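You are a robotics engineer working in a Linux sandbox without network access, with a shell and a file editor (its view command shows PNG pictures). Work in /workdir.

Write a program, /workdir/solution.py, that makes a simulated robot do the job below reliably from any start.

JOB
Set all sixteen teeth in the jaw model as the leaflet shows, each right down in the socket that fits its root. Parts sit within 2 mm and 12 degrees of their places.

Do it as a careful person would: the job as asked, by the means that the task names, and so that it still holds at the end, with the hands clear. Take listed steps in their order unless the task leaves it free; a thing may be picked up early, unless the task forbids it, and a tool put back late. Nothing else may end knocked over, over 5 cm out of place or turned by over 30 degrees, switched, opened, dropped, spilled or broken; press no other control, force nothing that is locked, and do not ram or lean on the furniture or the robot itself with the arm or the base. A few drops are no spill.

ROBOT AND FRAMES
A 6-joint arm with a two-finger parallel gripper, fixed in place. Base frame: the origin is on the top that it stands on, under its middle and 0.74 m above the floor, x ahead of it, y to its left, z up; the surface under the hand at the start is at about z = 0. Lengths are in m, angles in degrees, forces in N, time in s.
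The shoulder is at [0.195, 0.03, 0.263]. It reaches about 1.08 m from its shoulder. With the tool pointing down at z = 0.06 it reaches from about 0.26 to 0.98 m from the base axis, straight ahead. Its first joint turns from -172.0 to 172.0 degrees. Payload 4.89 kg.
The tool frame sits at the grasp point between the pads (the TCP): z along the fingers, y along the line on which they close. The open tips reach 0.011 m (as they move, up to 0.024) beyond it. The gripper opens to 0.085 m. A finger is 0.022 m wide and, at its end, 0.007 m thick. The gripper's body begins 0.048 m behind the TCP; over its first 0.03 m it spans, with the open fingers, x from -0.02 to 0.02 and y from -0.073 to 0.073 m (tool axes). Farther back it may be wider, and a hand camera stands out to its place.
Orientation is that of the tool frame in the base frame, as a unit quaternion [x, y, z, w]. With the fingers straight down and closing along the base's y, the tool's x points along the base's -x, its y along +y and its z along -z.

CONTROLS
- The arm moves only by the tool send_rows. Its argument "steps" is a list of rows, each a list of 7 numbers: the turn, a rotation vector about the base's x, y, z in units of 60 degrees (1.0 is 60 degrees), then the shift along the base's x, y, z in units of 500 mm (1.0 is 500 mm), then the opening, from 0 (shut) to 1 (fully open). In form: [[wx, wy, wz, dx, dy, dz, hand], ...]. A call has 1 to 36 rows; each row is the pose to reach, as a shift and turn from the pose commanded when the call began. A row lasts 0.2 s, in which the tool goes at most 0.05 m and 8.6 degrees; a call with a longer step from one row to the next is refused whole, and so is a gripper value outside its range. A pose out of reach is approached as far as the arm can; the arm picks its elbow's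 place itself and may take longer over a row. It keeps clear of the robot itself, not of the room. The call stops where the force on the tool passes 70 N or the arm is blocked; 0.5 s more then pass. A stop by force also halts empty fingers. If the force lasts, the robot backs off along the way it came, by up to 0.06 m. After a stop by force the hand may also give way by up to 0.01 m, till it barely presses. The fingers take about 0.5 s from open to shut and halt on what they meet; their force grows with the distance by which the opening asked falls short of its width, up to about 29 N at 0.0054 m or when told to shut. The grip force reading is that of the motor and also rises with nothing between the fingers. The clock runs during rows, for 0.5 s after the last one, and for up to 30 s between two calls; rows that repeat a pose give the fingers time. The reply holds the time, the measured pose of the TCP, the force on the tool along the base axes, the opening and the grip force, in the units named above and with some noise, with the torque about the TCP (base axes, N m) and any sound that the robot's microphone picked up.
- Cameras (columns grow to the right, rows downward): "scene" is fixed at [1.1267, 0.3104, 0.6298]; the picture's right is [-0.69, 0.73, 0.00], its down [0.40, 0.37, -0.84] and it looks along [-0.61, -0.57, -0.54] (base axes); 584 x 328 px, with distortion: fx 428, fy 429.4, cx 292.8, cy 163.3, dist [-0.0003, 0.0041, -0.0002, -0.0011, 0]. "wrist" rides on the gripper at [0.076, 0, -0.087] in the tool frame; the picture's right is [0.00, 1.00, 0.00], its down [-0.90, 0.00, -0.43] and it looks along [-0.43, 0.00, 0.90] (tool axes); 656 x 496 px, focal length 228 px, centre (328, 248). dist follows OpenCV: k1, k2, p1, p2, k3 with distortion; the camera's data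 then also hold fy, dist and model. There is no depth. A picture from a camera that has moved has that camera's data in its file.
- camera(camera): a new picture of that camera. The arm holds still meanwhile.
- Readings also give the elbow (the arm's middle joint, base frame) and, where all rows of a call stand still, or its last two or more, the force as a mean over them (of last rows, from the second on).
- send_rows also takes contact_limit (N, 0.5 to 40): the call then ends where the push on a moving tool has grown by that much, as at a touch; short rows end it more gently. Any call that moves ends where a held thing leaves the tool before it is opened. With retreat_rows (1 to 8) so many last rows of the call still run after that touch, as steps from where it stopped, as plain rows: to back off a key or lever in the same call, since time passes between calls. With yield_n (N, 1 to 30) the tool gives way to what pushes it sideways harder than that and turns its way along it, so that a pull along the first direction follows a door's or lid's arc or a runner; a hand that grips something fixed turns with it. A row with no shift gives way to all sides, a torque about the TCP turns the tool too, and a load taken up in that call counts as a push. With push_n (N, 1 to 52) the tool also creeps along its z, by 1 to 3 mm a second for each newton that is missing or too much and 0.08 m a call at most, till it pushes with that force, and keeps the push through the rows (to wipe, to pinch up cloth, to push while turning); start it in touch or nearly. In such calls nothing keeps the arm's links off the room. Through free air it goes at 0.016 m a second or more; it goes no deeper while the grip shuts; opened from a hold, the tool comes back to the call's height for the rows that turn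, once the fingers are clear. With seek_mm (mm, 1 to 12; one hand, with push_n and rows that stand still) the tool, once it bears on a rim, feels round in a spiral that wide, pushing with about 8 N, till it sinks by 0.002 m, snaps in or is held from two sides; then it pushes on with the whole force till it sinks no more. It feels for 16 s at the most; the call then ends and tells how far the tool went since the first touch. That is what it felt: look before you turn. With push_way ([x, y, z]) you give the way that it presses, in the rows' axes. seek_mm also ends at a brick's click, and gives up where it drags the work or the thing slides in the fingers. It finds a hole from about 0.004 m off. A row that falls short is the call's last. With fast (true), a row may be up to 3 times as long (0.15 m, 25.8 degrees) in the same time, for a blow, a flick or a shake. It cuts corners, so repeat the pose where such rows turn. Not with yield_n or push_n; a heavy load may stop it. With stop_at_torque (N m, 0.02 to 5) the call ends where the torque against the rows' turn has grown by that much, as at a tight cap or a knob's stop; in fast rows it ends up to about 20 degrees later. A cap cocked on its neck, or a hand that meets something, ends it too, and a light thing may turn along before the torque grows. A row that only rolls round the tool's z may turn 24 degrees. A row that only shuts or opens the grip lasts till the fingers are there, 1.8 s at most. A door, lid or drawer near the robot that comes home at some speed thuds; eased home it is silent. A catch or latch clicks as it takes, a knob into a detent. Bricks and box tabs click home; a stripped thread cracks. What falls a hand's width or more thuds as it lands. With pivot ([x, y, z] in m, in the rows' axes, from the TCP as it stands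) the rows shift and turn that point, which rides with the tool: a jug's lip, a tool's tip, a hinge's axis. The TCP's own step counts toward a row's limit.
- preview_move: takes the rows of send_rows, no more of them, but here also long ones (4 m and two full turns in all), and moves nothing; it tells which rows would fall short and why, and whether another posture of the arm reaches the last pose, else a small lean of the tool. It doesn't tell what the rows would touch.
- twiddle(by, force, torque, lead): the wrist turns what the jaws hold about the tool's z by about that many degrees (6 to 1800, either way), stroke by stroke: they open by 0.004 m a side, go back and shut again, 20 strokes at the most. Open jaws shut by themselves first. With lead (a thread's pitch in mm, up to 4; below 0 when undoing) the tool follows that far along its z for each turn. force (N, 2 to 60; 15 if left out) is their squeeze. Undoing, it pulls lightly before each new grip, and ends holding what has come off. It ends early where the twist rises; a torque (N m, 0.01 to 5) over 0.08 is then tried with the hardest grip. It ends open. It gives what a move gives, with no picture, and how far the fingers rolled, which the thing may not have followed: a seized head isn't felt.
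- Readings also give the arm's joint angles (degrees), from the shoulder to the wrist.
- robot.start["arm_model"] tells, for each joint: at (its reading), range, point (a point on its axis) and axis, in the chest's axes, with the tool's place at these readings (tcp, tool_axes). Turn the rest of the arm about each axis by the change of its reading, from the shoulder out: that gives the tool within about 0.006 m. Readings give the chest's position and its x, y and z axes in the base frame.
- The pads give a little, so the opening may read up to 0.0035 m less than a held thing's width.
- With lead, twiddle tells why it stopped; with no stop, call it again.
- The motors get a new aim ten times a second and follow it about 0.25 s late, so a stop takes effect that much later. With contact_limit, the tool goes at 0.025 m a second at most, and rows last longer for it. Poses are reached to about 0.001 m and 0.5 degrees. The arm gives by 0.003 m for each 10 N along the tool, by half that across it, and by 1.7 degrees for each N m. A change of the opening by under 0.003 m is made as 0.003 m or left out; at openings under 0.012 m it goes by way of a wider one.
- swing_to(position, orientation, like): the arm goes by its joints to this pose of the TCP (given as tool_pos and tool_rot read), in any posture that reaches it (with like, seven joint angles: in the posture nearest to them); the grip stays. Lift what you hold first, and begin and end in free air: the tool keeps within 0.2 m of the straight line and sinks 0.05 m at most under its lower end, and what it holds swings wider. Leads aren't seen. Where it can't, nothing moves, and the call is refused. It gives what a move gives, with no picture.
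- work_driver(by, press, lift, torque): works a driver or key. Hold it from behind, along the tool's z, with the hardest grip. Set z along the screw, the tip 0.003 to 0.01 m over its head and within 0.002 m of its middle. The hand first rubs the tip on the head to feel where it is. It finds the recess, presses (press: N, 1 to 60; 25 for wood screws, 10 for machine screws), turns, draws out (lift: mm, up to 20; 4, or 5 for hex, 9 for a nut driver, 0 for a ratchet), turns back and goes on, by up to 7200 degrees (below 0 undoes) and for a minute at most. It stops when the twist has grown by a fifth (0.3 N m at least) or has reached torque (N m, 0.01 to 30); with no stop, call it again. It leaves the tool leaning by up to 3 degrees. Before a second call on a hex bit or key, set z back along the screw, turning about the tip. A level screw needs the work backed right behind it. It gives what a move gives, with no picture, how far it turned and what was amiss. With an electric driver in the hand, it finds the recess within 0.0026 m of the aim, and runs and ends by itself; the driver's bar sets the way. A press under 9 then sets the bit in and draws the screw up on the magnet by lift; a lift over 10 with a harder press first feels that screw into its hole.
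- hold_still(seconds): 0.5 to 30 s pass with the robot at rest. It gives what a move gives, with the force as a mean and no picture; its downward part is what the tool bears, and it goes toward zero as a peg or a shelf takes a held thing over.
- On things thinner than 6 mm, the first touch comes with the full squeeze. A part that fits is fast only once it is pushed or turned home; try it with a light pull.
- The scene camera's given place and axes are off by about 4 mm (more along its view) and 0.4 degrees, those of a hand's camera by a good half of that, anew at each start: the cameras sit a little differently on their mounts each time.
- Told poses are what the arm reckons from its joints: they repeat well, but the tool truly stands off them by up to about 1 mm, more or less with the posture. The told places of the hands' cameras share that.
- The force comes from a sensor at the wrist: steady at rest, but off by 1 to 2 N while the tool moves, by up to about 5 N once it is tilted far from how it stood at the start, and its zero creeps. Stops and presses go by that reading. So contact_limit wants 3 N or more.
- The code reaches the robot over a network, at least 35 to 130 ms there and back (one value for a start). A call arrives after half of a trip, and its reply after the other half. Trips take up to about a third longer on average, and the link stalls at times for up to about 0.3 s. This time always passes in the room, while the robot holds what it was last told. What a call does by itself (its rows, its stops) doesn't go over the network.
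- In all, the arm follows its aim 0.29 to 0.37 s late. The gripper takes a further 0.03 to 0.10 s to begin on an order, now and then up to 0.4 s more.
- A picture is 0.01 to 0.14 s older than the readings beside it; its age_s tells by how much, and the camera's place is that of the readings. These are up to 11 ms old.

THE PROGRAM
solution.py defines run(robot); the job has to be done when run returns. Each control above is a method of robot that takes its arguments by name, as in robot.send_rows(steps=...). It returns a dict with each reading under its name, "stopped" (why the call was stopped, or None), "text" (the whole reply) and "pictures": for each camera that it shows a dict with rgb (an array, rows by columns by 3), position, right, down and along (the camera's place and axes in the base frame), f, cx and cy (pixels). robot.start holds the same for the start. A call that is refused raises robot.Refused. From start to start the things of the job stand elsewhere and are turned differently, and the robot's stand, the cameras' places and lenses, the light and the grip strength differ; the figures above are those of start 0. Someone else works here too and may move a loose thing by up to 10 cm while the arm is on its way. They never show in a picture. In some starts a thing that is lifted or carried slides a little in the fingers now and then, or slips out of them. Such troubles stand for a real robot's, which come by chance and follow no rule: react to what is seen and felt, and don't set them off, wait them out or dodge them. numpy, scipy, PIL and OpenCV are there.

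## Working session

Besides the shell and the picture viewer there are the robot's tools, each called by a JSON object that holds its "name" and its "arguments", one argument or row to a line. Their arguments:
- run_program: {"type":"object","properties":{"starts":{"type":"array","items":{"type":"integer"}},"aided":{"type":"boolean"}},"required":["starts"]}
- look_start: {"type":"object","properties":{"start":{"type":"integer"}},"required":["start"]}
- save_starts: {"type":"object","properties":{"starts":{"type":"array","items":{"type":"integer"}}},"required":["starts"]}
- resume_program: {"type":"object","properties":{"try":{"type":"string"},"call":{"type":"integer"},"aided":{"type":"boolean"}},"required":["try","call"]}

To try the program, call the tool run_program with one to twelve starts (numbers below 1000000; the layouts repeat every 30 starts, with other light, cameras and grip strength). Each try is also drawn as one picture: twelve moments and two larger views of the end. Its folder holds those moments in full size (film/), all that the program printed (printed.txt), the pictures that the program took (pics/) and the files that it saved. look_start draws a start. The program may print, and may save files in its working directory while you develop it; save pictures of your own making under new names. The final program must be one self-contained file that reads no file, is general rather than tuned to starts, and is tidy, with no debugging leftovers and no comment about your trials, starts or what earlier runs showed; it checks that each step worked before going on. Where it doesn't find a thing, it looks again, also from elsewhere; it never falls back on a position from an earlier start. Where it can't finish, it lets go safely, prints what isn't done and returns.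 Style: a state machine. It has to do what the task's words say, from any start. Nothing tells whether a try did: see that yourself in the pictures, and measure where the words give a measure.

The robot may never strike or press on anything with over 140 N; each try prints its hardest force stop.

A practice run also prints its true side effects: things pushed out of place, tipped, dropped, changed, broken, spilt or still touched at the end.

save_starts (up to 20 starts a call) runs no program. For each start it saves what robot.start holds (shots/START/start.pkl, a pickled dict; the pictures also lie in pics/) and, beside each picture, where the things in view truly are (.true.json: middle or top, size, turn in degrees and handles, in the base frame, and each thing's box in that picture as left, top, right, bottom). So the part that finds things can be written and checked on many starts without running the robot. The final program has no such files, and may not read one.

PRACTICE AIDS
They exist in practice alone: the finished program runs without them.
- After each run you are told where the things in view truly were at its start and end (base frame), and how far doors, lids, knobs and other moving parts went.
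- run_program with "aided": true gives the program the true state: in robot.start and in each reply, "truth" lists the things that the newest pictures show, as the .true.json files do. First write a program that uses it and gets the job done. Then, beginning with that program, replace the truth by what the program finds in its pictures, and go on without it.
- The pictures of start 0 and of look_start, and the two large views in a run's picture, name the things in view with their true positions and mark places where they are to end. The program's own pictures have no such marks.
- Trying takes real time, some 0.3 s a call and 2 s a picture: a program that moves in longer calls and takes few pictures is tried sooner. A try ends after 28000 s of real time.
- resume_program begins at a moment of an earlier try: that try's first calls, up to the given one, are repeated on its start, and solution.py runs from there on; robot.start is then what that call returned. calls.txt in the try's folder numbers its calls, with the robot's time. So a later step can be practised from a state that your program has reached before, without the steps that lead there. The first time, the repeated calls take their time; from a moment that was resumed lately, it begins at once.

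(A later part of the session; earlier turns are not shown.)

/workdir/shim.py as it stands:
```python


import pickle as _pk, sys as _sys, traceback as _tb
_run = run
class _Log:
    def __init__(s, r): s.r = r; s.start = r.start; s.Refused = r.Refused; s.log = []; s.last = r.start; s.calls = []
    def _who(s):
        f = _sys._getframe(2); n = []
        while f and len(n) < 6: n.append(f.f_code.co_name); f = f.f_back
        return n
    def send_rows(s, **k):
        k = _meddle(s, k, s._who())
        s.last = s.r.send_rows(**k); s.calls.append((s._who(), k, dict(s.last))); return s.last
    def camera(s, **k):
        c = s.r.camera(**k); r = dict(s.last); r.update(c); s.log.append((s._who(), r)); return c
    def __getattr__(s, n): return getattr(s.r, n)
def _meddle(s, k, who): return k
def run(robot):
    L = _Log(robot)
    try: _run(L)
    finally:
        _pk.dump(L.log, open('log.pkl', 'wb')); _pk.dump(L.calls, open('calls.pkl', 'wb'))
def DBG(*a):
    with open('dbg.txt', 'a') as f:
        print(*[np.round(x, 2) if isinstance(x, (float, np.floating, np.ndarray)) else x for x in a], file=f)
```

View /workdir/v/a.png

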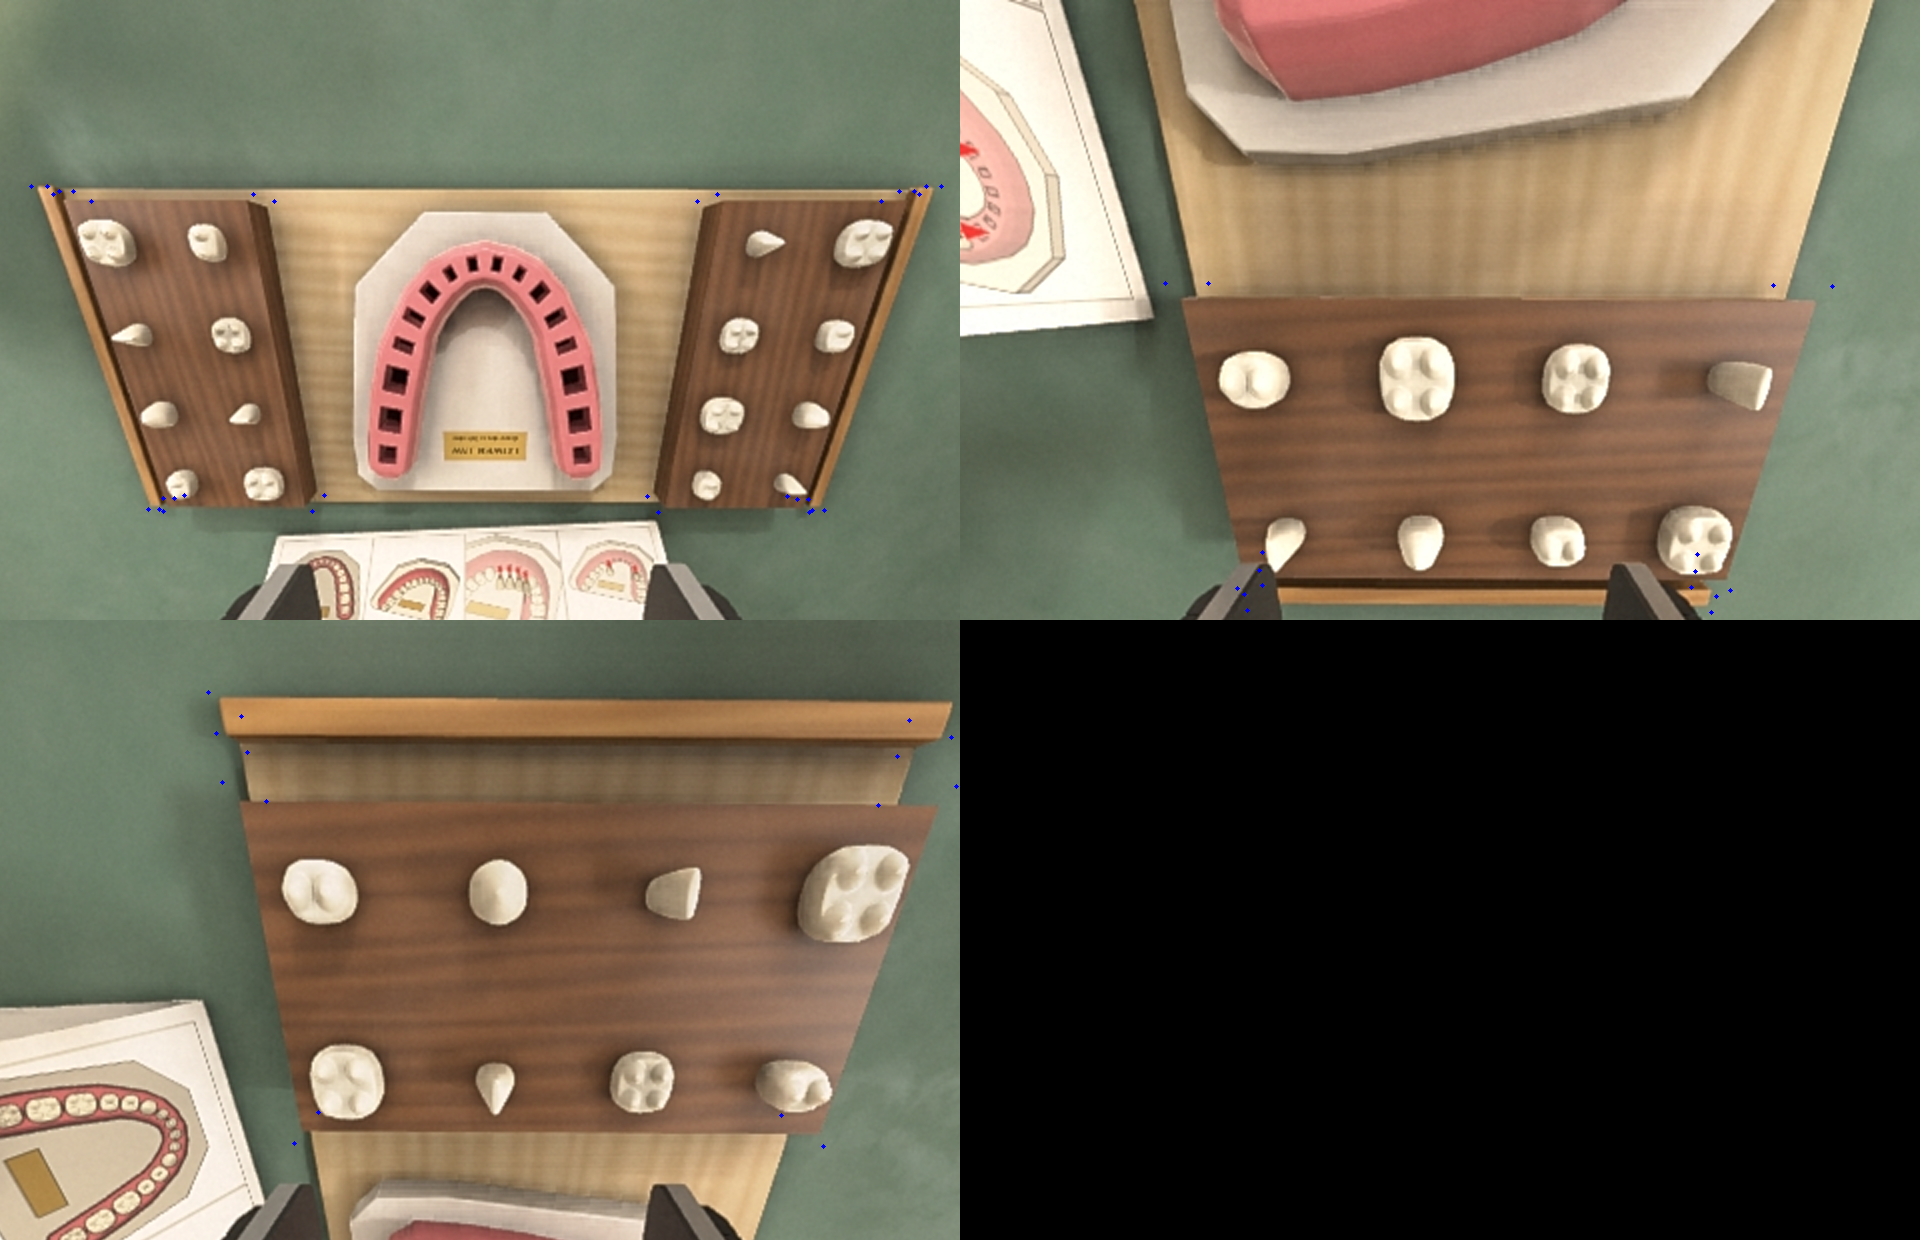

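```bash
cd /workdir && ls && wc -l vis.py arm.py job.py shim.py dropdata.py && cat vis.py
```

```text
aided_base.py
arm.py
cal_jaw.py
cal_roots.py
cal_teeth.py
data.py
dbg.py
dev2.py
devlib.py
dropdata.py
drops.py
fitjaw.py
geo.py
job.py
job0.py
mont.py
pics
runs
shim.py
shots
solution.py
start0
t1.py
t10.py
t11.py
t2.py
t3.py
t4.py
t5.py
t6.py
t7.py
t8.py
t9.py
v
v1_working.py
v2_working.py
vis.py
  371 vis.py
   72 arm.py
  324 job.py
   25 shim.py
   38 dropdata.py
  830 total
from collections import Counter, namedtuple
from dataclasses import dataclass

import cv2
import numpy as np
from scipy.ndimage import gaussian_filter1d
from scipy.spatial.transform import Rotation

MM = 0.001
UP = np.array([0.0, 0.0, 1.0])

# Teeth, in their own frame: origin at the neck, x along the arch, z up.
# Crown and root are stacks of rings (height, half length, half width) in mm.
CROWNS = {
    "wisdom": [(0, 10.3, 10.4), (1.9, 12.1, 11.7), (6.6, 13.7, 13.4), (12.7, 12.9, 12.1), (19, 7.4, 6.0)],
    "molar": [(0, 12.0, 11.0), (1.6, 14.7, 13.7), (7.2, 16.4, 15.5), (15.0, 15.8, 14.2), (22, 8.7, 7.4)],
    "premolar": [(0, 7.6, 10.3), (1.6, 8.7, 11.2), (8.4, 10.6, 12.2), (17.3, 10.2, 11.1), (25, 1.1, 7.9)],
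    "canine": [(0, 6.9, 8.0), (1.6, 8.2, 9.9), (7.9, 9.8, 10.9), (20.7, 10.2, 7.5), (33, 2.1, 1.4)],
    "incisor": [(0, 4.9, 6.9), (1.4, 6.3, 7.9), (6.6, 7.2, 8.5), (24.9, 8.1, 2.9), (27, 7.6, 1.5)],
}
ROOTS = {
    "wisdom": [(0, 8.3, 7.6), (-12, 6.3, 7.4), (-19, 3.0, 6.5), (-24, 0.9, 2.6)],
    "molar": [(0, 10.6, 9.4), (-12.4, 10.5, 10.4), (-24.8, 6.2, 7.2), (-31, 5.9, 1.7)],
    "premolar": [(0, 5.0, 8.2), (-12.4, 4.4, 7.6), (-24.8, 2.7, 3.5), (-31, 0.6, 1.4)],
    "canine": [(0, 5.3, 7.2), (-13.6, 5.0, 6.1), (-27.2, 3.0, 3.0), (-34, 0.9, 0.7)],
    "incisor": [(0, 3.8, 5.5), (-12, 3.7, 4.9), (-24, 2.0, 2.8), (-30, 0.3, 1.3)],
}
SQUARENESS = 2.6

# The jaw, in its own frame: origin on the gum's top, y to the front teeth. One half of it:
# kind, x, y (mm), turn (degrees), length and width of the mouth (mm), back to front.
HALF_ARCH = [
    ("wisdom", 86.1, -67.7, 81.8, 17.1, 15.7),
    ("molar", 80.9, -36.1, 79.3, 21.8, 19.3),
    ("molar", 73.5, -2.3, 75.5, 21.8, 19.3),
    ("premolar", 64.8, 25.0, 69.0, 10.4, 16.5),
    ("premolar", 55.2, 45.7, 60.5, 10.4, 16.5),
    ("canine", 41.9, 63.9, 46.2, 11.1, 14.1),
    ("incisor", 26.0, 76.5, 30.3, 7.9, 10.8),
    ("incisor", 9.1, 83.1, 10.9, 7.9, 10.8),
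]
PLATE_HALF = [(47.9, 119.9), (107.8, 67.9), (125.9, -62.2), (125.8, -102.0), (107.9, -119.9)]
PLATE_TOP, PLATE_FOOT = -36.7, -56.0
LABEL = (39.9, -87.3, -57.6)

FINGER_ROW = 268
FULL_OPENING = 0.085

# Colour mixes that are larger inside an outline than outside it.
DARKER = np.array([-1.0, 0.0, 0.0])
WHITER = np.array([-0.4, 0.0, 1.4])
YELLOWER = np.array([0.0, 2.0, -2.0])
GREENER = np.array([-0.6, 1.6, 0.0])
ANY_EDGE = np.zeros(3)


def pose_of(place, yaw=0.0, pitch=0.0, roll=0.0):
    pose = np.eye(4)
    pose[:3, :3] = Rotation.from_euler("ZYX", [yaw, pitch, roll], degrees=True).as_matrix()
    pose[:3, 3] = place
    return pose


def nudged(pose, step):
    """The pose after a shift (m) and a turn (rad) in its own frame."""
    change = np.eye(4)
    change[:3, :3] = Rotation.from_rotvec(step[3:]).as_matrix()
    change[:3, 3] = step[:3]
    return pose @ change


def carried(pose, points):
    return np.asarray(points) @ pose[:3, :3].T + pose[:3, 3]


def yaw_of(pose):
    return np.degrees(np.arctan2(pose[1, 0], pose[0, 0]))


def wrapped(angle, period=360):
    return (angle + period / 2) % period - period / 2


def distance(pose, other):
    return np.linalg.norm((pose - other)[:3, 3])


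def raised(pose, rise):
    return pose_of((0, 0, rise)) @ pose


def at_height(pose, height):
    return raised(pose, height - pose[2, 3])


def facing(pose, yaw):
    """The pose, or the same turned half round its z, whichever is nearer to a yaw."""
    return pose if abs(wrapped(yaw_of(pose) - yaw)) <= 90 else pose @ pose_of((0, 0, 0), 180)


def unit(vectors):
    return vectors / np.maximum(np.linalg.norm(vectors, axis=-1, keepdims=True), 1e-12)


def ring_points(rings):
    angles = np.linspace(0, 2 * np.pi, 24, endpoint=False)
    circle = np.c_[np.cos(angles), np.sin(angles)]
    ring = circle / ((np.abs(circle) ** SQUARENESS).sum(1) ** (1 / SQUARENESS))[:, None]
    return MM * np.vstack([np.c_[ring * (a, b), np.full(len(ring), z)] for z, a, b in rings])


Socket = namedtuple("Socket", "kind frame length width")
SOCKETS = [Socket(kind, pose_of((side * x * MM, y * MM, 0), -side * turn), length * MM, width * MM)
           for kind, x, y, turn, length, width in HALF_ARCH for side in (-1, 1)]
CROWN_POINTS = {kind: ring_points(rings) for kind, rings in CROWNS.items()}
ROOT_POINTS = {kind: ring_points(rings) for kind, rings in ROOTS.items()}
PLATE_POINTS = MM * np.array([(side * x, y, z) for x, y in PLATE_HALF for side in (-1, 1)
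                              for z in (PLATE_TOP, PLATE_FOOT)])


class View:
    """A picture and its camera; `mount` is the correction of the camera's told pose."""

    def __init__(self, picture, mount=None, gains=1.0, last_row=None):
        self.rgb = picture["rgb"].astype(np.float32) * np.float32(gains)
        self.told = np.eye(4)
        self.told[:3] = np.column_stack([picture[k] for k in ("right", "down", "along", "position")])
        self.mount = np.zeros(6) if mount is None else mount
        self.focal = np.array([picture["f"], picture.get("fy", picture["f"])])
        self.centre = np.array([picture["cx"], picture["cy"]]) - 0.5
        self.last_row = last_row or self.rgb.shape[0]

    @property
    def pose(self):
        return nudged(self.told, self.mount)

    def pixels(self, points, mount_step=0.0):
        pose = nudged(self.told, self.mount + mount_step)
        local = (points - pose[:3, 3]) @ pose[:3, :3]
        flat = np.clip(local[..., :2] / np.maximum(local[..., 2:], 1e-4), -9, 9)
        return flat * self.focal + self.centre

    def on_level(self, pixel, height):
        pose = self.pose
        ray = pose[:3, :3] @ np.r_[(pixel - self.centre) / self.focal, 1.0]
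        return pose[:3, 3] + ray * (height - pose[2, 3]) / min(ray[2], -1e-6)

    def shows(self, pixels, margin=4):
        u, v = pixels[..., 0], pixels[..., 1]
        return (u > margin) & (u < self.rgb.shape[1] - 1 - margin) & (v > margin) & (v < self.last_row - margin)

    def colours(self, pixels, image=None):
        """Colours at a two-dimensional array of pixel positions."""
        return cv2.remap(self.rgb if image is None else image, pixels.astype(np.float32), None, cv2.INTER_LINEAR)


def silhouette(view, pose, vertices, gap=2.0):
    """Points on the outline of a convex body (own frame) and their outward normals (picture)."""
    corners = view.pixels(carried(pose, vertices))
    hull = cv2.convexHull(corners.astype(np.float32), returnPoints=False)[:, 0]
    loop = np.r_[hull, hull[0]]
    sides = np.diff(corners[loop], axis=0)
    run = np.r_[0, np.cumsum(np.linalg.norm(sides, axis=1) + 1e-6)]
    at = (np.arange(count := int(np.clip(run[-1] / gap, 12, 120))) + 0.5) * run[-1] / count
    side = np.searchsorted(run, at) - 1
    share = ((at - run[side]) / (run[side + 1] - run[side]))[:, None]
    points = vertices[loop[side]] * (1 - share) + vertices[loop[side + 1]] * share
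    return points, unit(sides[side])[:, ::-1] * (1, -1)


def covered(view, pose, vertices, pixels, margin=1.0):
    """Which pixels lie in the outline of a convex body, grown by a margin."""
    hull = cv2.convexHull(view.pixels(carried(pose, vertices)).astype(np.float32))[:, 0]
    normals = unit(np.roll(hull, -1, axis=0) - hull)[:, ::-1] * (1, -1)
    return (((pixels[:, None] - hull) * normals).sum(2) < margin).all(1)


def rectangle(view, pose, frame, length, width, count):
    """Points on the sides of a level rectangle and their outward normals (picture)."""
    points, outward = [], []
    for way in np.array([(1, 0, 0), (-1, 0, 0), (0, 1, 0), (0, -1, 0)]):
        for share in np.linspace(-0.3, 0.3, count):
            points.append((way / 2 + share * way[[1, 0, 2]]) * (length, width, 0))
            outward.append(way)
    points, outward = carried(frame, points), np.array(outward) @ frame[:3, :3].T
    here = view.pixels(carried(pose, points))
    along = view.pixels(carried(pose, points + MM * np.cross(UP, outward))) - here
    return points, unit(along)[:, ::-1] * (-1, 1)


def joined(*parts):
    """Outline parts (points, normals, colour mix) as three arrays."""
    return (np.vstack([p[0] for p in parts]), np.vstack([p[1] for p in parts]),
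            np.vstack([np.broadcast_to(p[2], p[0].shape) for p in parts]))


def edge_profiles(view, pixels, normals, mixes, reach):
    """Relative contrast across the outline, at offsets up to `reach` pixels along the normals."""
    offsets = np.arange(-reach - 2, reach + 2.01, 0.5)
    colours = view.colours(pixels[:, None] + normals[:, None] * offsets[:, None])
    slope = -2 * gaussian_filter1d(colours, 1.4, axis=1, order=1)
    signed = (slope * mixes[:, None]).sum(2)
    strength = np.where(mixes.any(1)[:, None], signed, np.abs(slope).mean(2))
    light = colours.mean(axis=(1, 2))[:, None] + 30
    return offsets[4:-4], (strength / light)[:, 4:-4]


def find_edges(view, pixels, normals, mixes, reach):
    """The offset of the strongest edge along each normal, and whether it is a clear one."""
    offsets, strength = edge_profiles(view, pixels, normals, mixes, reach)
    rows = np.arange(len(pixels))
    best = strength.argmax(1)
    inner = np.clip(best, 1, len(offsets) - 2)
    before, peak, after = (strength[rows, inner + k] for k in (-1, 0, 1))
    shift = 0.25 * (after - before) / np.maximum(2 * peak - before - after, 1e-6)
    return offsets[inner] + np.clip(shift, -0.5, 0.5), (best == inner) & (peak > 0.035) & view.shows(pixels)


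def fit(views, outline, pose, spread, reaches=(5, 4, 3, 2, 2), mount_spread=None):
    """Fit a pose to the edges in the views; returns it and the share of its outline that was met.

    `spread` is the expected error of the pose (mm, degrees; own frame). With `mount_spread` the
    views' shared mount correction is fitted as well, in place.
    """
    scale = np.r_[[MM] * 3, [np.radians(1)] * 3]
    sigma = np.r_[np.multiply(spread, scale), np.multiply(mount_spread or 0, scale)]
    free = np.flatnonzero(sigma)
    state, met = np.zeros(12), 0.0
    for reach in reaches:
        found, shown = [], 0
        for view in views:
            now = nudged(pose, state[:6])
            points, normals, mixes = outline(view, now)
            if len(points):
                pixels = view.pixels(carried(now, points), state[6:])
                offsets, clear = find_edges(view, pixels, normals, mixes, reach)
                found.append((view, points[clear], normals[clear], (pixels + normals * offsets[:, None])[clear]))
                shown += view.shows(pixels).sum()
        if sum(len(f[1]) for f in found) < 6:
            return pose, 0.0

        def misses(s):
            now = nudged(pose, s[:6])
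            return np.concatenate([((v.pixels(carried(now, p), s[6:]) - e) * n).sum(1) for v, p, n, e in found])

        miss = misses(state)
        slopes = np.column_stack([(misses(state + 1e-3 * sigma * np.eye(12)[k]) - miss) * 1e3 for k in free])
        step = np.zeros(len(free))
        for _ in range(5):
            weights = 1 / (1 + ((miss + slopes @ step) / (0.3 * reach)) ** 2)
            step = -np.linalg.solve(slopes.T * weights @ slopes + np.eye(len(free)),
                                    slopes.T * weights @ miss + state[free] / sigma[free])
        state[free] += step * sigma[free]
        met = (np.abs(miss + slopes @ step) < 1.0).sum() / max(shown, 1)
    if mount_spread:
        views[0].mount += state[6:]
    return nudged(pose, state[:6]), met


def crown_outline(kind, mix=WHITER, neighbours=()):
    """The outline of a crown, less what its neighbours (kind, pose) cover."""
    def outline(view, pose):
        points, normals = silhouette(view, pose, CROWN_POINTS[kind])
        pixels = view.pixels(carried(pose, points))
        free = np.ones(len(points), bool)
        for other, place in neighbours:
            free &= ~covered(view, place, CROWN_POINTS[other], pixels, 1.5)
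        return joined((points[free], normals[free], mix))
    return outline


def seated_outline(jaw, index, seated):
    socket = SOCKETS[index]
    near = [SOCKETS[k] for k in seated if 0 < distance(SOCKETS[k].frame, socket.frame) < 0.04]
    return crown_outline(socket.kind, GREENER, [(other.kind, jaw @ other.frame) for other in near])


def held_outline(kind):
    """What the hand's camera sees of a held tooth: the root, the neck and the crown's top."""
    def outline(view, pose):
        root, root_normals = silhouette(view, pose, ROOT_POINTS[kind])
        crown, crown_normals = silhouette(view, pose, CROWN_POINTS[kind])
        bare = ~covered(view, pose, CROWN_POINTS[kind], view.pixels(carried(pose, root)), 1.5)
        neck = covered(view, pose, ROOT_POINTS[kind], view.pixels(carried(pose, crown)), -1.0)
        top = ~neck & (crown_normals[:, 1] > 0.45)
        return joined((root[bare], root_normals[bare], YELLOWER), (crown[neck], crown_normals[neck], -YELLOWER),
                      (crown[top], crown_normals[top], ANY_EDGE))
    return outline


def jaw_outline(seated):
    """The jaw's plate and label, its empty sockets and the crowns in the others."""
    def outline(view, pose):
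        half, near, far = np.multiply(LABEL, MM)
        label = pose_of((0, (near + far) / 2, PLATE_TOP * MM))
        parts = [(*rectangle(view, pose, label, 2 * half, far - near, 10), YELLOWER),
                 (*silhouette(view, pose, PLATE_POINTS, 4.0), -YELLOWER)]
        for index, socket in enumerate(SOCKETS):
            if index in seated:
                points, normals, _ = seated_outline(pose, index, seated)(view, pose @ socket.frame)
                parts.append((carried(socket.frame, points[::3]), normals[::3], GREENER))
            else:
                parts.append((*rectangle(view, pose, socket.frame, socket.length, socket.width, 4), DARKER))
        return joined(*parts)
    return outline


def top_view(view, image, middle, half, cell):
    """A picture laid onto the level through `middle`; returns it and the place of each cell."""
    steps = np.arange(-half, half + cell / 2, cell)
    places = middle + np.dstack([*np.meshgrid(steps, steps), np.zeros((len(steps),) * 2)])
    return view.colours(view.pixels(places), image.astype(np.float32)), places


def pinkness(rgb):
    red, green, blue = np.moveaxis(cv2.blur(rgb, (2, 2)), -1, 0)
    return np.clip(9 * (red + blue - 2 * green) / (red + green + blue + 30), 0, 1) * (blue > 0.85 * green)


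def arch_template(yaw, cell):
    """Weights that give 1 on a gum-coloured arch with nothing of that colour around it."""
    half = np.array([(x, y) for _, x, y, *_ in HALF_ARCH])
    half = np.vstack([1.4 * half[0] - 0.4 * half[1], half])
    line = MM * np.c_[np.vstack([half, half[::-1] * (-1, 1)]), np.zeros(2 * len(half))]
    size = int(0.18 / cell)
    corners = np.round(16 * (carried(pose_of((0, 0, 0), yaw), line)[:, :2] / cell + size)).astype(np.int32)
    band, wide = (cv2.polylines(np.zeros((2 * size + 1,) * 2, np.float32), [corners], False, 1.0,
                                int(width / cell), shift=4) for width in (0.034, 0.09))
    return band / band.sum() - (wide - band) / (wide - band).sum()


def find_arch(view, middle, half, cell, yaws):
    """The best match for the jaw's gum in a view: its score and rough pose."""
    gum, places = top_view(view, pinkness(view.rgb), middle - 0.006 * UP, half, cell)
    matches = []
    for yaw in yaws:
        scores = cv2.filter2D(gum, -1, arch_template(yaw, cell), borderType=cv2.BORDER_CONSTANT)
        matches.append((scores.max(), yaw, places.reshape(-1, 3)[scores.argmax()]))
    score, yaw, place = max(matches, key=lambda match: match[0])
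    return score, pose_of((*place[:2], middle[2]), yaw)


def on_plate(jaw, place):
    x, y = np.abs(carried(np.linalg.inv(jaw), place)[:2])
    return max(x, y) < 0.135


def bright_spots(view, middle, half):
    """Places on a level where the view has a crown-sized bright spot."""
    cell = 2 * MM
    blue, places = top_view(view, view.rgb[..., 2], middle, half, cell)
    blue = np.log(cv2.GaussianBlur(blue, (0, 0), 1.5) + 20)
    ring = cv2.circle(np.zeros((25, 25), np.uint8), (12, 12), 12, 1)
    bright = (blue - cv2.dilate(blue, ring) > 0.08) & view.shows(view.pixels(places))
    count, _, stats, centres = cv2.connectedComponentsWithStats(bright.astype(np.uint8))
    return [places[0, 0] + cell * np.r_[centres[k], 0] for k in range(1, count) if stats[k, cv2.CC_STAT_AREA] >= 4]


def row_yaw(places):
    """The teeth's yaw in the racks: across the line from each to its nearest neighbour."""
    gaps = np.array([min((other - place for other in places if other is not place), key=np.linalg.norm)
                     for place in places])
    doubled = 2 * np.arctan2(gaps[:, 1], gaps[:, 0]) + np.pi
    rough = np.angle(np.exp(1j * doubled).sum())
    return np.degrees(rough + np.median(wrapped(doubled - rough, 2 * np.pi))) / 2


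def identify(views, pose):
    """The kind of upright tooth that fits best near a pose: share of outline met, kind, pose."""
    fits = [(kind, *fit(views, crown_outline(kind), pose, (4, 4, 1, 0, 0, 0), (8, 6, 4, 3, 2))) for kind in CROWNS]
    return max(((met, kind, found) for kind, found, met in fits), key=lambda match: match[0])
```

```bash
cd /workdir && cat arm.py job.py
```

```text
class Slipped(Exception):
    """The tooth has left the fingers."""


class Arm:
    """Moves the hand, whose frame is the tool's, turned so that z is up when the fingers point down."""

    def __init__(self, robot):
        self.robot = robot
        self.reading = robot.start
        self.opening = FULL_OPENING
        self.holding = False

    @property
    def pose(self):
        pose = pose_of(self.reading["tool_pos"])
        pose[:3, :3] = Rotation.from_quat(self.reading["tool_rot"]).as_matrix() * (-1, 1, -1)
        return pose

    @property
    def width(self):
        return self.reading["grip_width"]

    def easy_yaw(self, place):
        """The hand's yaw at a place with the last joint in the middle of its range."""
        here = self.reading["tool_pos"]
        swing = np.degrees(np.arctan2(place[1], place[0]) - np.arctan2(here[1], here[0]))
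        return self.reading["joint angles"][0] + wrapped(swing)

    def coordinates(self, pose):
        yaw, pitch, roll = Rotation.from_matrix(pose[:3, :3]).as_euler("ZYX", degrees=True)
        easy = self.easy_yaw(pose[:3, 3])
        return np.r_[pose[:3, 3], easy + wrapped(yaw - easy), pitch, roll]

    def go(self, *poses, pace=0.045, hold=2, **limits):
        """Move through the poses at `pace` metres a row; tells whether the hand got there."""
        path = [self.coordinates(self.pose)]
        for pose in poses:
            start, end = path[-1], self.coordinates(pose)
            count = max(np.linalg.norm((end - start)[:3]) / pace, np.abs(end - start)[3:].sum() / 7.5)
            path.extend(np.linspace(start, end, int(count) + 2)[1:])
        path = path[1:] + path[-1:] * hold
        for first in range(0, len(path), 22):
            now = self.pose
            steps = [pose_of(point[:3], *point[3:]) for point in path[first:first + 22]]
            self.send([np.r_[Rotation.from_matrix(step[:3, :3] @ now[:3, :3].T).as_rotvec(degrees=True) / 60,
                             (step - now)[:3, 3] / 0.5] for step in steps], **limits)
            if self.reading["stopped"] or distance(self.pose, steps[-1]) > 0.02:
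                return False
        return distance(self.pose, poses[-1]) < 3 * MM

    def touch_down(self, pose, force):
        """Feel down toward a pose; returns the hand's height at the touch, infinite if there was none."""
        self.go(pose, pace=5 * MM, hold=1, contact_limit=force)
        return self.pose[2, 3] if self.reading["stopped"] else np.inf

    def let_go(self):
        self.holding = False
        self.grip(self.width + 6 * MM)

    def grip(self, opening):
        self.opening = opening
        self.send([np.zeros(6)])

    def send(self, rows, **limits):
        hand = min(self.opening / FULL_OPENING, 1.0)
        self.reading = self.robot.send_rows(steps=[[*map(float, row), float(hand)] for row in rows], **limits)
        if self.holding and self.width < 8 * MM:
            self.holding = False
            raise Slipped


GUM_HEIGHT = 0.065
RACK_DROP = 0.020
HIGH = 0.36
CARRY = 0.105
HOVER = 0.043
UPRIGHT_REACH = 0.865
FINGER_LENGTH = 0.024
DEEP_ENOUGH = 0.012
PATIENCE = 6
GRIP_WIDTHS = {"wisdom": 0.0265, "molar": 0.0305, "premolar": 0.0243, "canine": 0.0218, "incisor": 0.0169}
JAW_VIEWS = [pose_of((0, 0, 0.135), -90), pose_of((-0.027, 0, 0.075), -180), pose_of((0, -0.072, 0.075), -90, -20),
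             pose_of((0, 0.018, 0.075), -90), pose_of((0.023, 0, 0.075), 0)]


@dataclass(eq=False)
class Hole:
    """A place where a tooth stands or stood; the pose is that of its neck."""
    kind: str
    pose: np.ndarray
    full: bool = True


class Job:
    """The state machine: each state is a method that returns the next one."""

    def __init__(self, robot):
        self.robot = robot
        self.arm = Arm(robot)
        self.shoulder = np.array(robot.start["arm_model"]["point"][0][:2])
        self.mount = np.zeros(6)
        self.jaw = None
        self.jaw_met = None
        self.holes = []
        self.seated = set()
        self.doubted = []
        self.setbacks = Counter()
        self.index = 0
        self.hole = None
        self.in_hand = None
        self.inspected = False
        self.rack_yaw = None

    def run(self):
        state = self.find_jaw
        while state:
            try:
                state = state()
            except Slipped:
                state = self.search

    # Helpers

    @property
    def kind(self):
        return SOCKETS[self.index].kind

    @property
    def seat(self):
        return self.jaw @ SOCKETS[self.index].frame

    def setback(self, what):
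        self.setbacks[self.index] += 1
        print(f"socket {self.index + 1} ({self.kind}): {what}")

    def look(self, last_row=FINGER_ROW):
        return View(self.robot.camera(camera="wrist")["pictures"]["wrist"], self.mount, last_row=last_row)

    def travel(self, pose, height=None):
        """Go to a pose by way of a safe height."""
        height = max(height or self.jaw[2, 3] + CARRY, pose[2, 3])
        return self.arm.go(at_height(self.arm.pose, max(height, self.arm.pose[2, 3])), at_height(pose, height), pose)

    def look_from(self, pose, height=None):
        outward = pose[:2, 3] - self.shoulder
        excess = max(np.linalg.norm(outward) - UPRIGHT_REACH + 0.3 * max(pose[2, 3] - 0.15, 0), 0)
        self.travel(pose_of((*(-excess * unit(outward)), 0)) @ pose, height)
        return self.look()

    def look_round_jaw(self):
        views = []
        for spot in JAW_VIEWS:
            self.arm.go(self.jaw @ spot)
            views.append(self.look())
        return views

    def handy(self, pose):
        return facing(pose, self.arm.easy_yaw(pose[:3, 3]))

    def grasp_for(self, tooth):
        """The hand's pose that takes an upright tooth across its width; it leans out to far ones."""
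        lean = 12 if np.linalg.norm(tooth[:2, 3] - self.shoulder) > UPRIGHT_REACH + 0.01 else 0
        return tooth @ pose_of((0, 0, 0.010 if lean else 0.009), 0, -lean) @ pose_of((0, 0, 0.018))

    def sight_jaw(self, guess):
        """Look down on a guess of the jaw's pose, and take over the pose that is seen there."""
        view = self.look_from(at_height(guess @ pose_of((0, 0, 0), -90), HIGH), HIGH)
        _, rough = find_arch(view, guess[:3, 3], 0.25, 4 * MM, range(-180, 180, 4))
        seeds = [guess] + [rough @ pose_of((0, y, 0), yaw) for y in (-6 * MM, 0, 6 * MM) for yaw in (-6, 0, 6)]
        jaw, met = max((fit([view], jaw_outline(self.seated), seed, (8, 8, 0, 0, 0, 4), (5, 4, 3, 2))
                        for seed in seeds), key=lambda match: match[1])
        DBG('sight', met)
        if met > 0.5:
            self.jaw = jaw
        return met > 0.5

    def jaw_guesses(self):
        if self.jaw is not None:
            yield self.jaw
        level = GUM_HEIGHT * UP
        for bearing in (None, 0, -40, -80, -40, 0, 40, 80):
            if bearing is None:
                view = View(self.robot.camera(camera="scene")["pictures"]["scene"])
            else:
                view = self.look_from(pose_of((0, 0, 0), bearing) @ pose_of((0.55, 0, HIGH)), HIGH)
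            score, guess = find_arch(view, level, 1.1, 6 * MM, range(-180, 180, 10))
            if score > 0.25:
                yield guess

    def measure_held(self, view):
        """Correct the tooth's pose in the hand where it has slid."""
        hand = self.arm.pose
        view.last_row = view.rgb.shape[0]
        tooth, met = fit([view], held_outline(self.kind), hand @ self.in_hand, (1.5, 0.7, 1.5, 3, 4, 0),
                         (8, 6, 4, 3, 2, 2))
        tip = (0, 0, ROOTS[self.kind][-1][0] * MM)
        shift = np.linalg.norm(carried(tooth, tip) - carried(hand @ self.in_hand, tip))
        DBG('held', met, shift * 1000)
        if met > 0.45 and 1.2 * MM < shift < 12 * MM:
            self.in_hand = np.linalg.inv(hand) @ tooth

    def lower_into(self, hole):
        """Lower the held tooth into a hole; returns how high its neck stood when it bore.

        It is let go if it is deep enough to stay, and lifted out again if not.
        """
        arm = self.arm
        home = hole @ np.linalg.inv(self.in_hand)
        arm.go(raised(home, HOVER - 4 * MM))
        gap = arm.touch_down(raised(home, -8 * MM), 4) - home[2, 3]
        DBG('lower', 0, 0, gap * 1000)
        if gap < -0.5 * ROOTS[self.kind][-1][0] * MM:
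            arm.let_go()
        else:
            arm.go(raised(home, HOVER), pace=0.015)
        return gap

    # States

    def find_jaw(self):
        if any(self.sight_jaw(guess) for guess in self.jaw_guesses()):
            return self.survey_jaw
        print("the jaw model was not found")
        return self.finish

    def survey_jaw(self):
        """Fit the jaw to views from all round; the first time, the camera's mount as well."""
        first = self.jaw_met is None
        self.jaw, self.jaw_met = fit(self.look_round_jaw(), jaw_outline(self.seated), self.jaw,
                                     (20, 20, 20 * first, 0, 0, 5), (10, 8, 6, 5, 4, 3, 2, 2),
                                     (3, 3, 4, 0.3, 0.3, 0.3) if first else None)
        DBG('jaw', self.jaw_met, self.jaw[:3, 3] * 1000, yaw_of(self.jaw))
        return self.choose

    def find_teeth(self):
        """Spot the standing teeth from high up, then tell their kinds from near by, rack by rack."""
        aside = 0.08 * (0, 1, -1)[self.setbacks[self.index] % 3]
        view = self.look_from(at_height(self.jaw @ pose_of((aside, 0, 0), -90), HIGH))
        top = self.jaw[2, 3] - RACK_DROP
        spots = [spot for spot in bright_spots(view, np.r_[self.jaw[:2, 3], top + 0.012], 0.45)
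                 if not on_plate(self.jaw, spot)]
        if len(spots) > 4 and not self.holes:
            self.rack_yaw = row_yaw(spots)
        while spots:
            near = [np.linalg.norm(spot - spots[0]) < 0.23 for spot in spots]
            group = [spot for spot, is_near in zip(spots, near) if is_near]
            spots = [spot for spot, is_near in zip(spots, near) if not is_near]
            middle = self.handy(pose_of((*np.mean(group, axis=0)[:2], top), self.rack_yaw))
            views = [self.look_from(middle @ pose_of((0.04, y, 0.115))) for y in (-0.04, 0.04)]
            for spot in group:
                met, kind, pose = identify(views, pose_of((*spot[:2], top), self.rack_yaw))
                DBG('tooth', met, kind, pose[:3, 3] * 1000, self.rack_yaw)
                if met > 0.5:
                    self.holes = [hole for hole in self.holes if distance(hole.pose, pose) > 0.02]
                    self.holes.append(Hole(kind, at_height(pose, top)))
        if not any(hole.full and hole.kind == self.kind for hole in self.holes):
            self.setback("no such tooth was seen")
        return self.choose

    def choose(self):
        """Take the next socket in the leaflet's order and the nearest tooth for it."""
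        if self.arm.holding:
            return self.carry
        if self.doubted:
            self.index = self.doubted.pop(0)
            return self.press
        waiting = [k for k in range(len(SOCKETS)) if k not in self.seated and self.setbacks[k] < PATIENCE]
        if not waiting:
            return self.finish if self.inspected else self.inspect
        self.index = waiting[0]
        holes = [hole for hole in self.holes if hole.full and hole.kind == self.kind]
        if not holes:
            return self.find_teeth
        self.hole = min(holes, key=lambda hole: distance(hole.pose, self.seat))
        return self.pick

    def pick(self):
        arm, hole = self.arm, self.hole
        arm.opening = GRIP_WIDTHS[hole.kind] + 16 * MM
        self.travel(raised(self.grasp_for(self.handy(hole.pose)), HOVER))
        tooth, met = fit([self.look()], crown_outline(hole.kind), self.handy(hole.pose), (1.5, 1.5, 0, 0, 0, 0),
                         (6, 4, 3, 2))
        DBG('pick', self.index, met, (tooth - hole.pose)[:2, 3] * 1000)
        hole.full = False
        grasp = self.grasp_for(tooth)
        if met < 0.4 or not arm.go(grasp, pace=0.01, contact_limit=8):
            self.setback("the tooth is not where it was seen")
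            return self.find_teeth
        arm.grip(0)
        kind = min(GRIP_WIDTHS, key=lambda other: abs(GRIP_WIDTHS[other] - arm.width))
        DBG('grip', arm.width * 1000)
        if kind != hole.kind or arm.width < 12 * MM:
            hole.kind, hole.full = kind, arm.width > 12 * MM
            arm.grip(GRIP_WIDTHS[kind] + 16 * MM)
            self.setback("the grip has the wrong width")
            return self.choose
        hole.pose = tooth
        self.in_hand = np.linalg.inv(grasp) @ tooth
        arm.holding = True
        arm.go(raised(grasp, 0.038), pace=0.015, hold=0)
        return self.carry

    def carry(self):
        """Bring the tooth over its socket, and see that the jaw is still there."""
        easy = self.arm.easy_yaw(self.seat[:3, 3])
        least_turn = easy + np.clip(wrapped(yaw_of(self.hole.pose) - easy), -70, 70)
        self.travel(raised(facing(self.seat, least_turn) @ np.linalg.inv(self.in_hand), HOVER))
        return self.aim

    def aim(self):
        view = self.look()
        jaw, met = fit([view], jaw_outline(self.seated), self.jaw, (2, 2, 0, 0, 0, 1), (6, 4, 3, 2))
        DBG('aim', met, (jaw - self.jaw)[:2, 3] * 1000)
        if met < 0.4 * self.jaw_met and not self.setbacks[self.index]:
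            self.setback("the jaw is not where it was seen")
            return self.find_jaw
        if met >= 0.4 * self.jaw_met:
            self.jaw = jaw
        self.measure_held(view)
        return self.insert

    def insert(self):
        gap = self.lower_into(facing(self.seat, yaw_of(self.arm.pose)))
        if self.arm.holding:
            self.setback("the root did not go in")
            return self.find_jaw if self.setbacks[self.index] % 2 else self.put_back
        self.seated.add(self.index)
        self.inspected = False
        return self.press if gap > 2 * MM else self.choose

    def press(self):
        """Press a crown home with the shut fingertips, which also tells how high it stands."""
        home = raised(self.handy(self.seat), CROWNS[self.kind][-1][0] * MM + FINGER_LENGTH)
        self.travel(raised(home, 0.028), self.jaw[2, 3] + 0.08)
        self.arm.grip(0)
        height = self.arm.touch_down(raised(home, -6 * MM), 8) - home[2, 3]
        DBG('press', self.kind, 0, 0, height * 1000, 0, 0, 0)
        self.arm.go(raised(home, 0.028), hold=0)
        if abs(height) < 1.8 * MM:
            return self.choose
        self.seated.discard(self.index)
        if not 0 < height < 0.02:
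            self.setback("the tooth is gone")
            return self.search
        self.setback("the tooth stands proud")
        self.hole = Hole(self.kind, raised(self.seat, height))
        return self.pick if self.setbacks[self.index] < PATIENCE else self.choose

    def put_back(self):
        """Stand the held tooth in a rack again, from where it can be gripped anew."""
        for hole in self.holes:
            if hole.kind == self.kind and not hole.full:
                self.travel(raised(self.handy(hole.pose) @ np.linalg.inv(self.in_hand), HOVER))
                self.measure_held(self.look())
                hole.full = self.lower_into(self.handy(hole.pose)) <= DEEP_ENOUGH
                if hole.full:
                    return self.choose
        return self.finish

    def search(self):
        DBG('SLIPPED', self.index, self.arm.pose[:3, 3] * 1000, self.arm.reading['stopped'])
        print('SLIPPED', self.index)
        self.arm.opening = FULL_OPENING
        self.look_from(at_height(self.jaw @ pose_of((0, 0, 0), -90), HIGH))
        return self.finish

    def inspect(self):
        """Look at every tooth in the jaw; those that aren't seen to sit right down are to be felt."""
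        self.arm.opening = FULL_OPENING
        self.travel(self.jaw @ JAW_VIEWS[0])
        views = self.look_round_jaw()
        jaw, met = fit(views, jaw_outline(self.seated), self.jaw, (2, 2, 0, 0, 0, 1), (6, 4, 3, 2))
        DBG('final', met)
        if met < 0.4 * self.jaw_met and self.setbacks[self.index] < PATIENCE:
            self.setback("the jaw is not where it was seen")
            return self.find_jaw
        self.jaw, self.inspected = jaw, True
        for index in sorted(self.seated):
            tooth, met = fit(views, seated_outline(jaw, index, self.seated), jaw @ SOCKETS[index].frame,
                             (0.5, 0.5, 4, 0, 0, 0), (6, 4, 3, 2))
            DBG('inspect', index, met, (tooth - jaw)[2, 3] * 1000)
            if met < 0.55 or (tooth - jaw)[2, 3] > 1.5 * MM:
                self.doubted.append(index)
        return self.choose

    def finish(self):
        self.arm.go(at_height(self.arm.pose, HIGH))
        missing = [f"{k + 1} ({SOCKETS[k].kind})" for k in range(len(SOCKETS)) if k not in self.seated]
        print("not done: sockets " + ", ".join(missing) if missing else "all sixteen teeth are set")


def run(robot):
    Job(robot).run()
```

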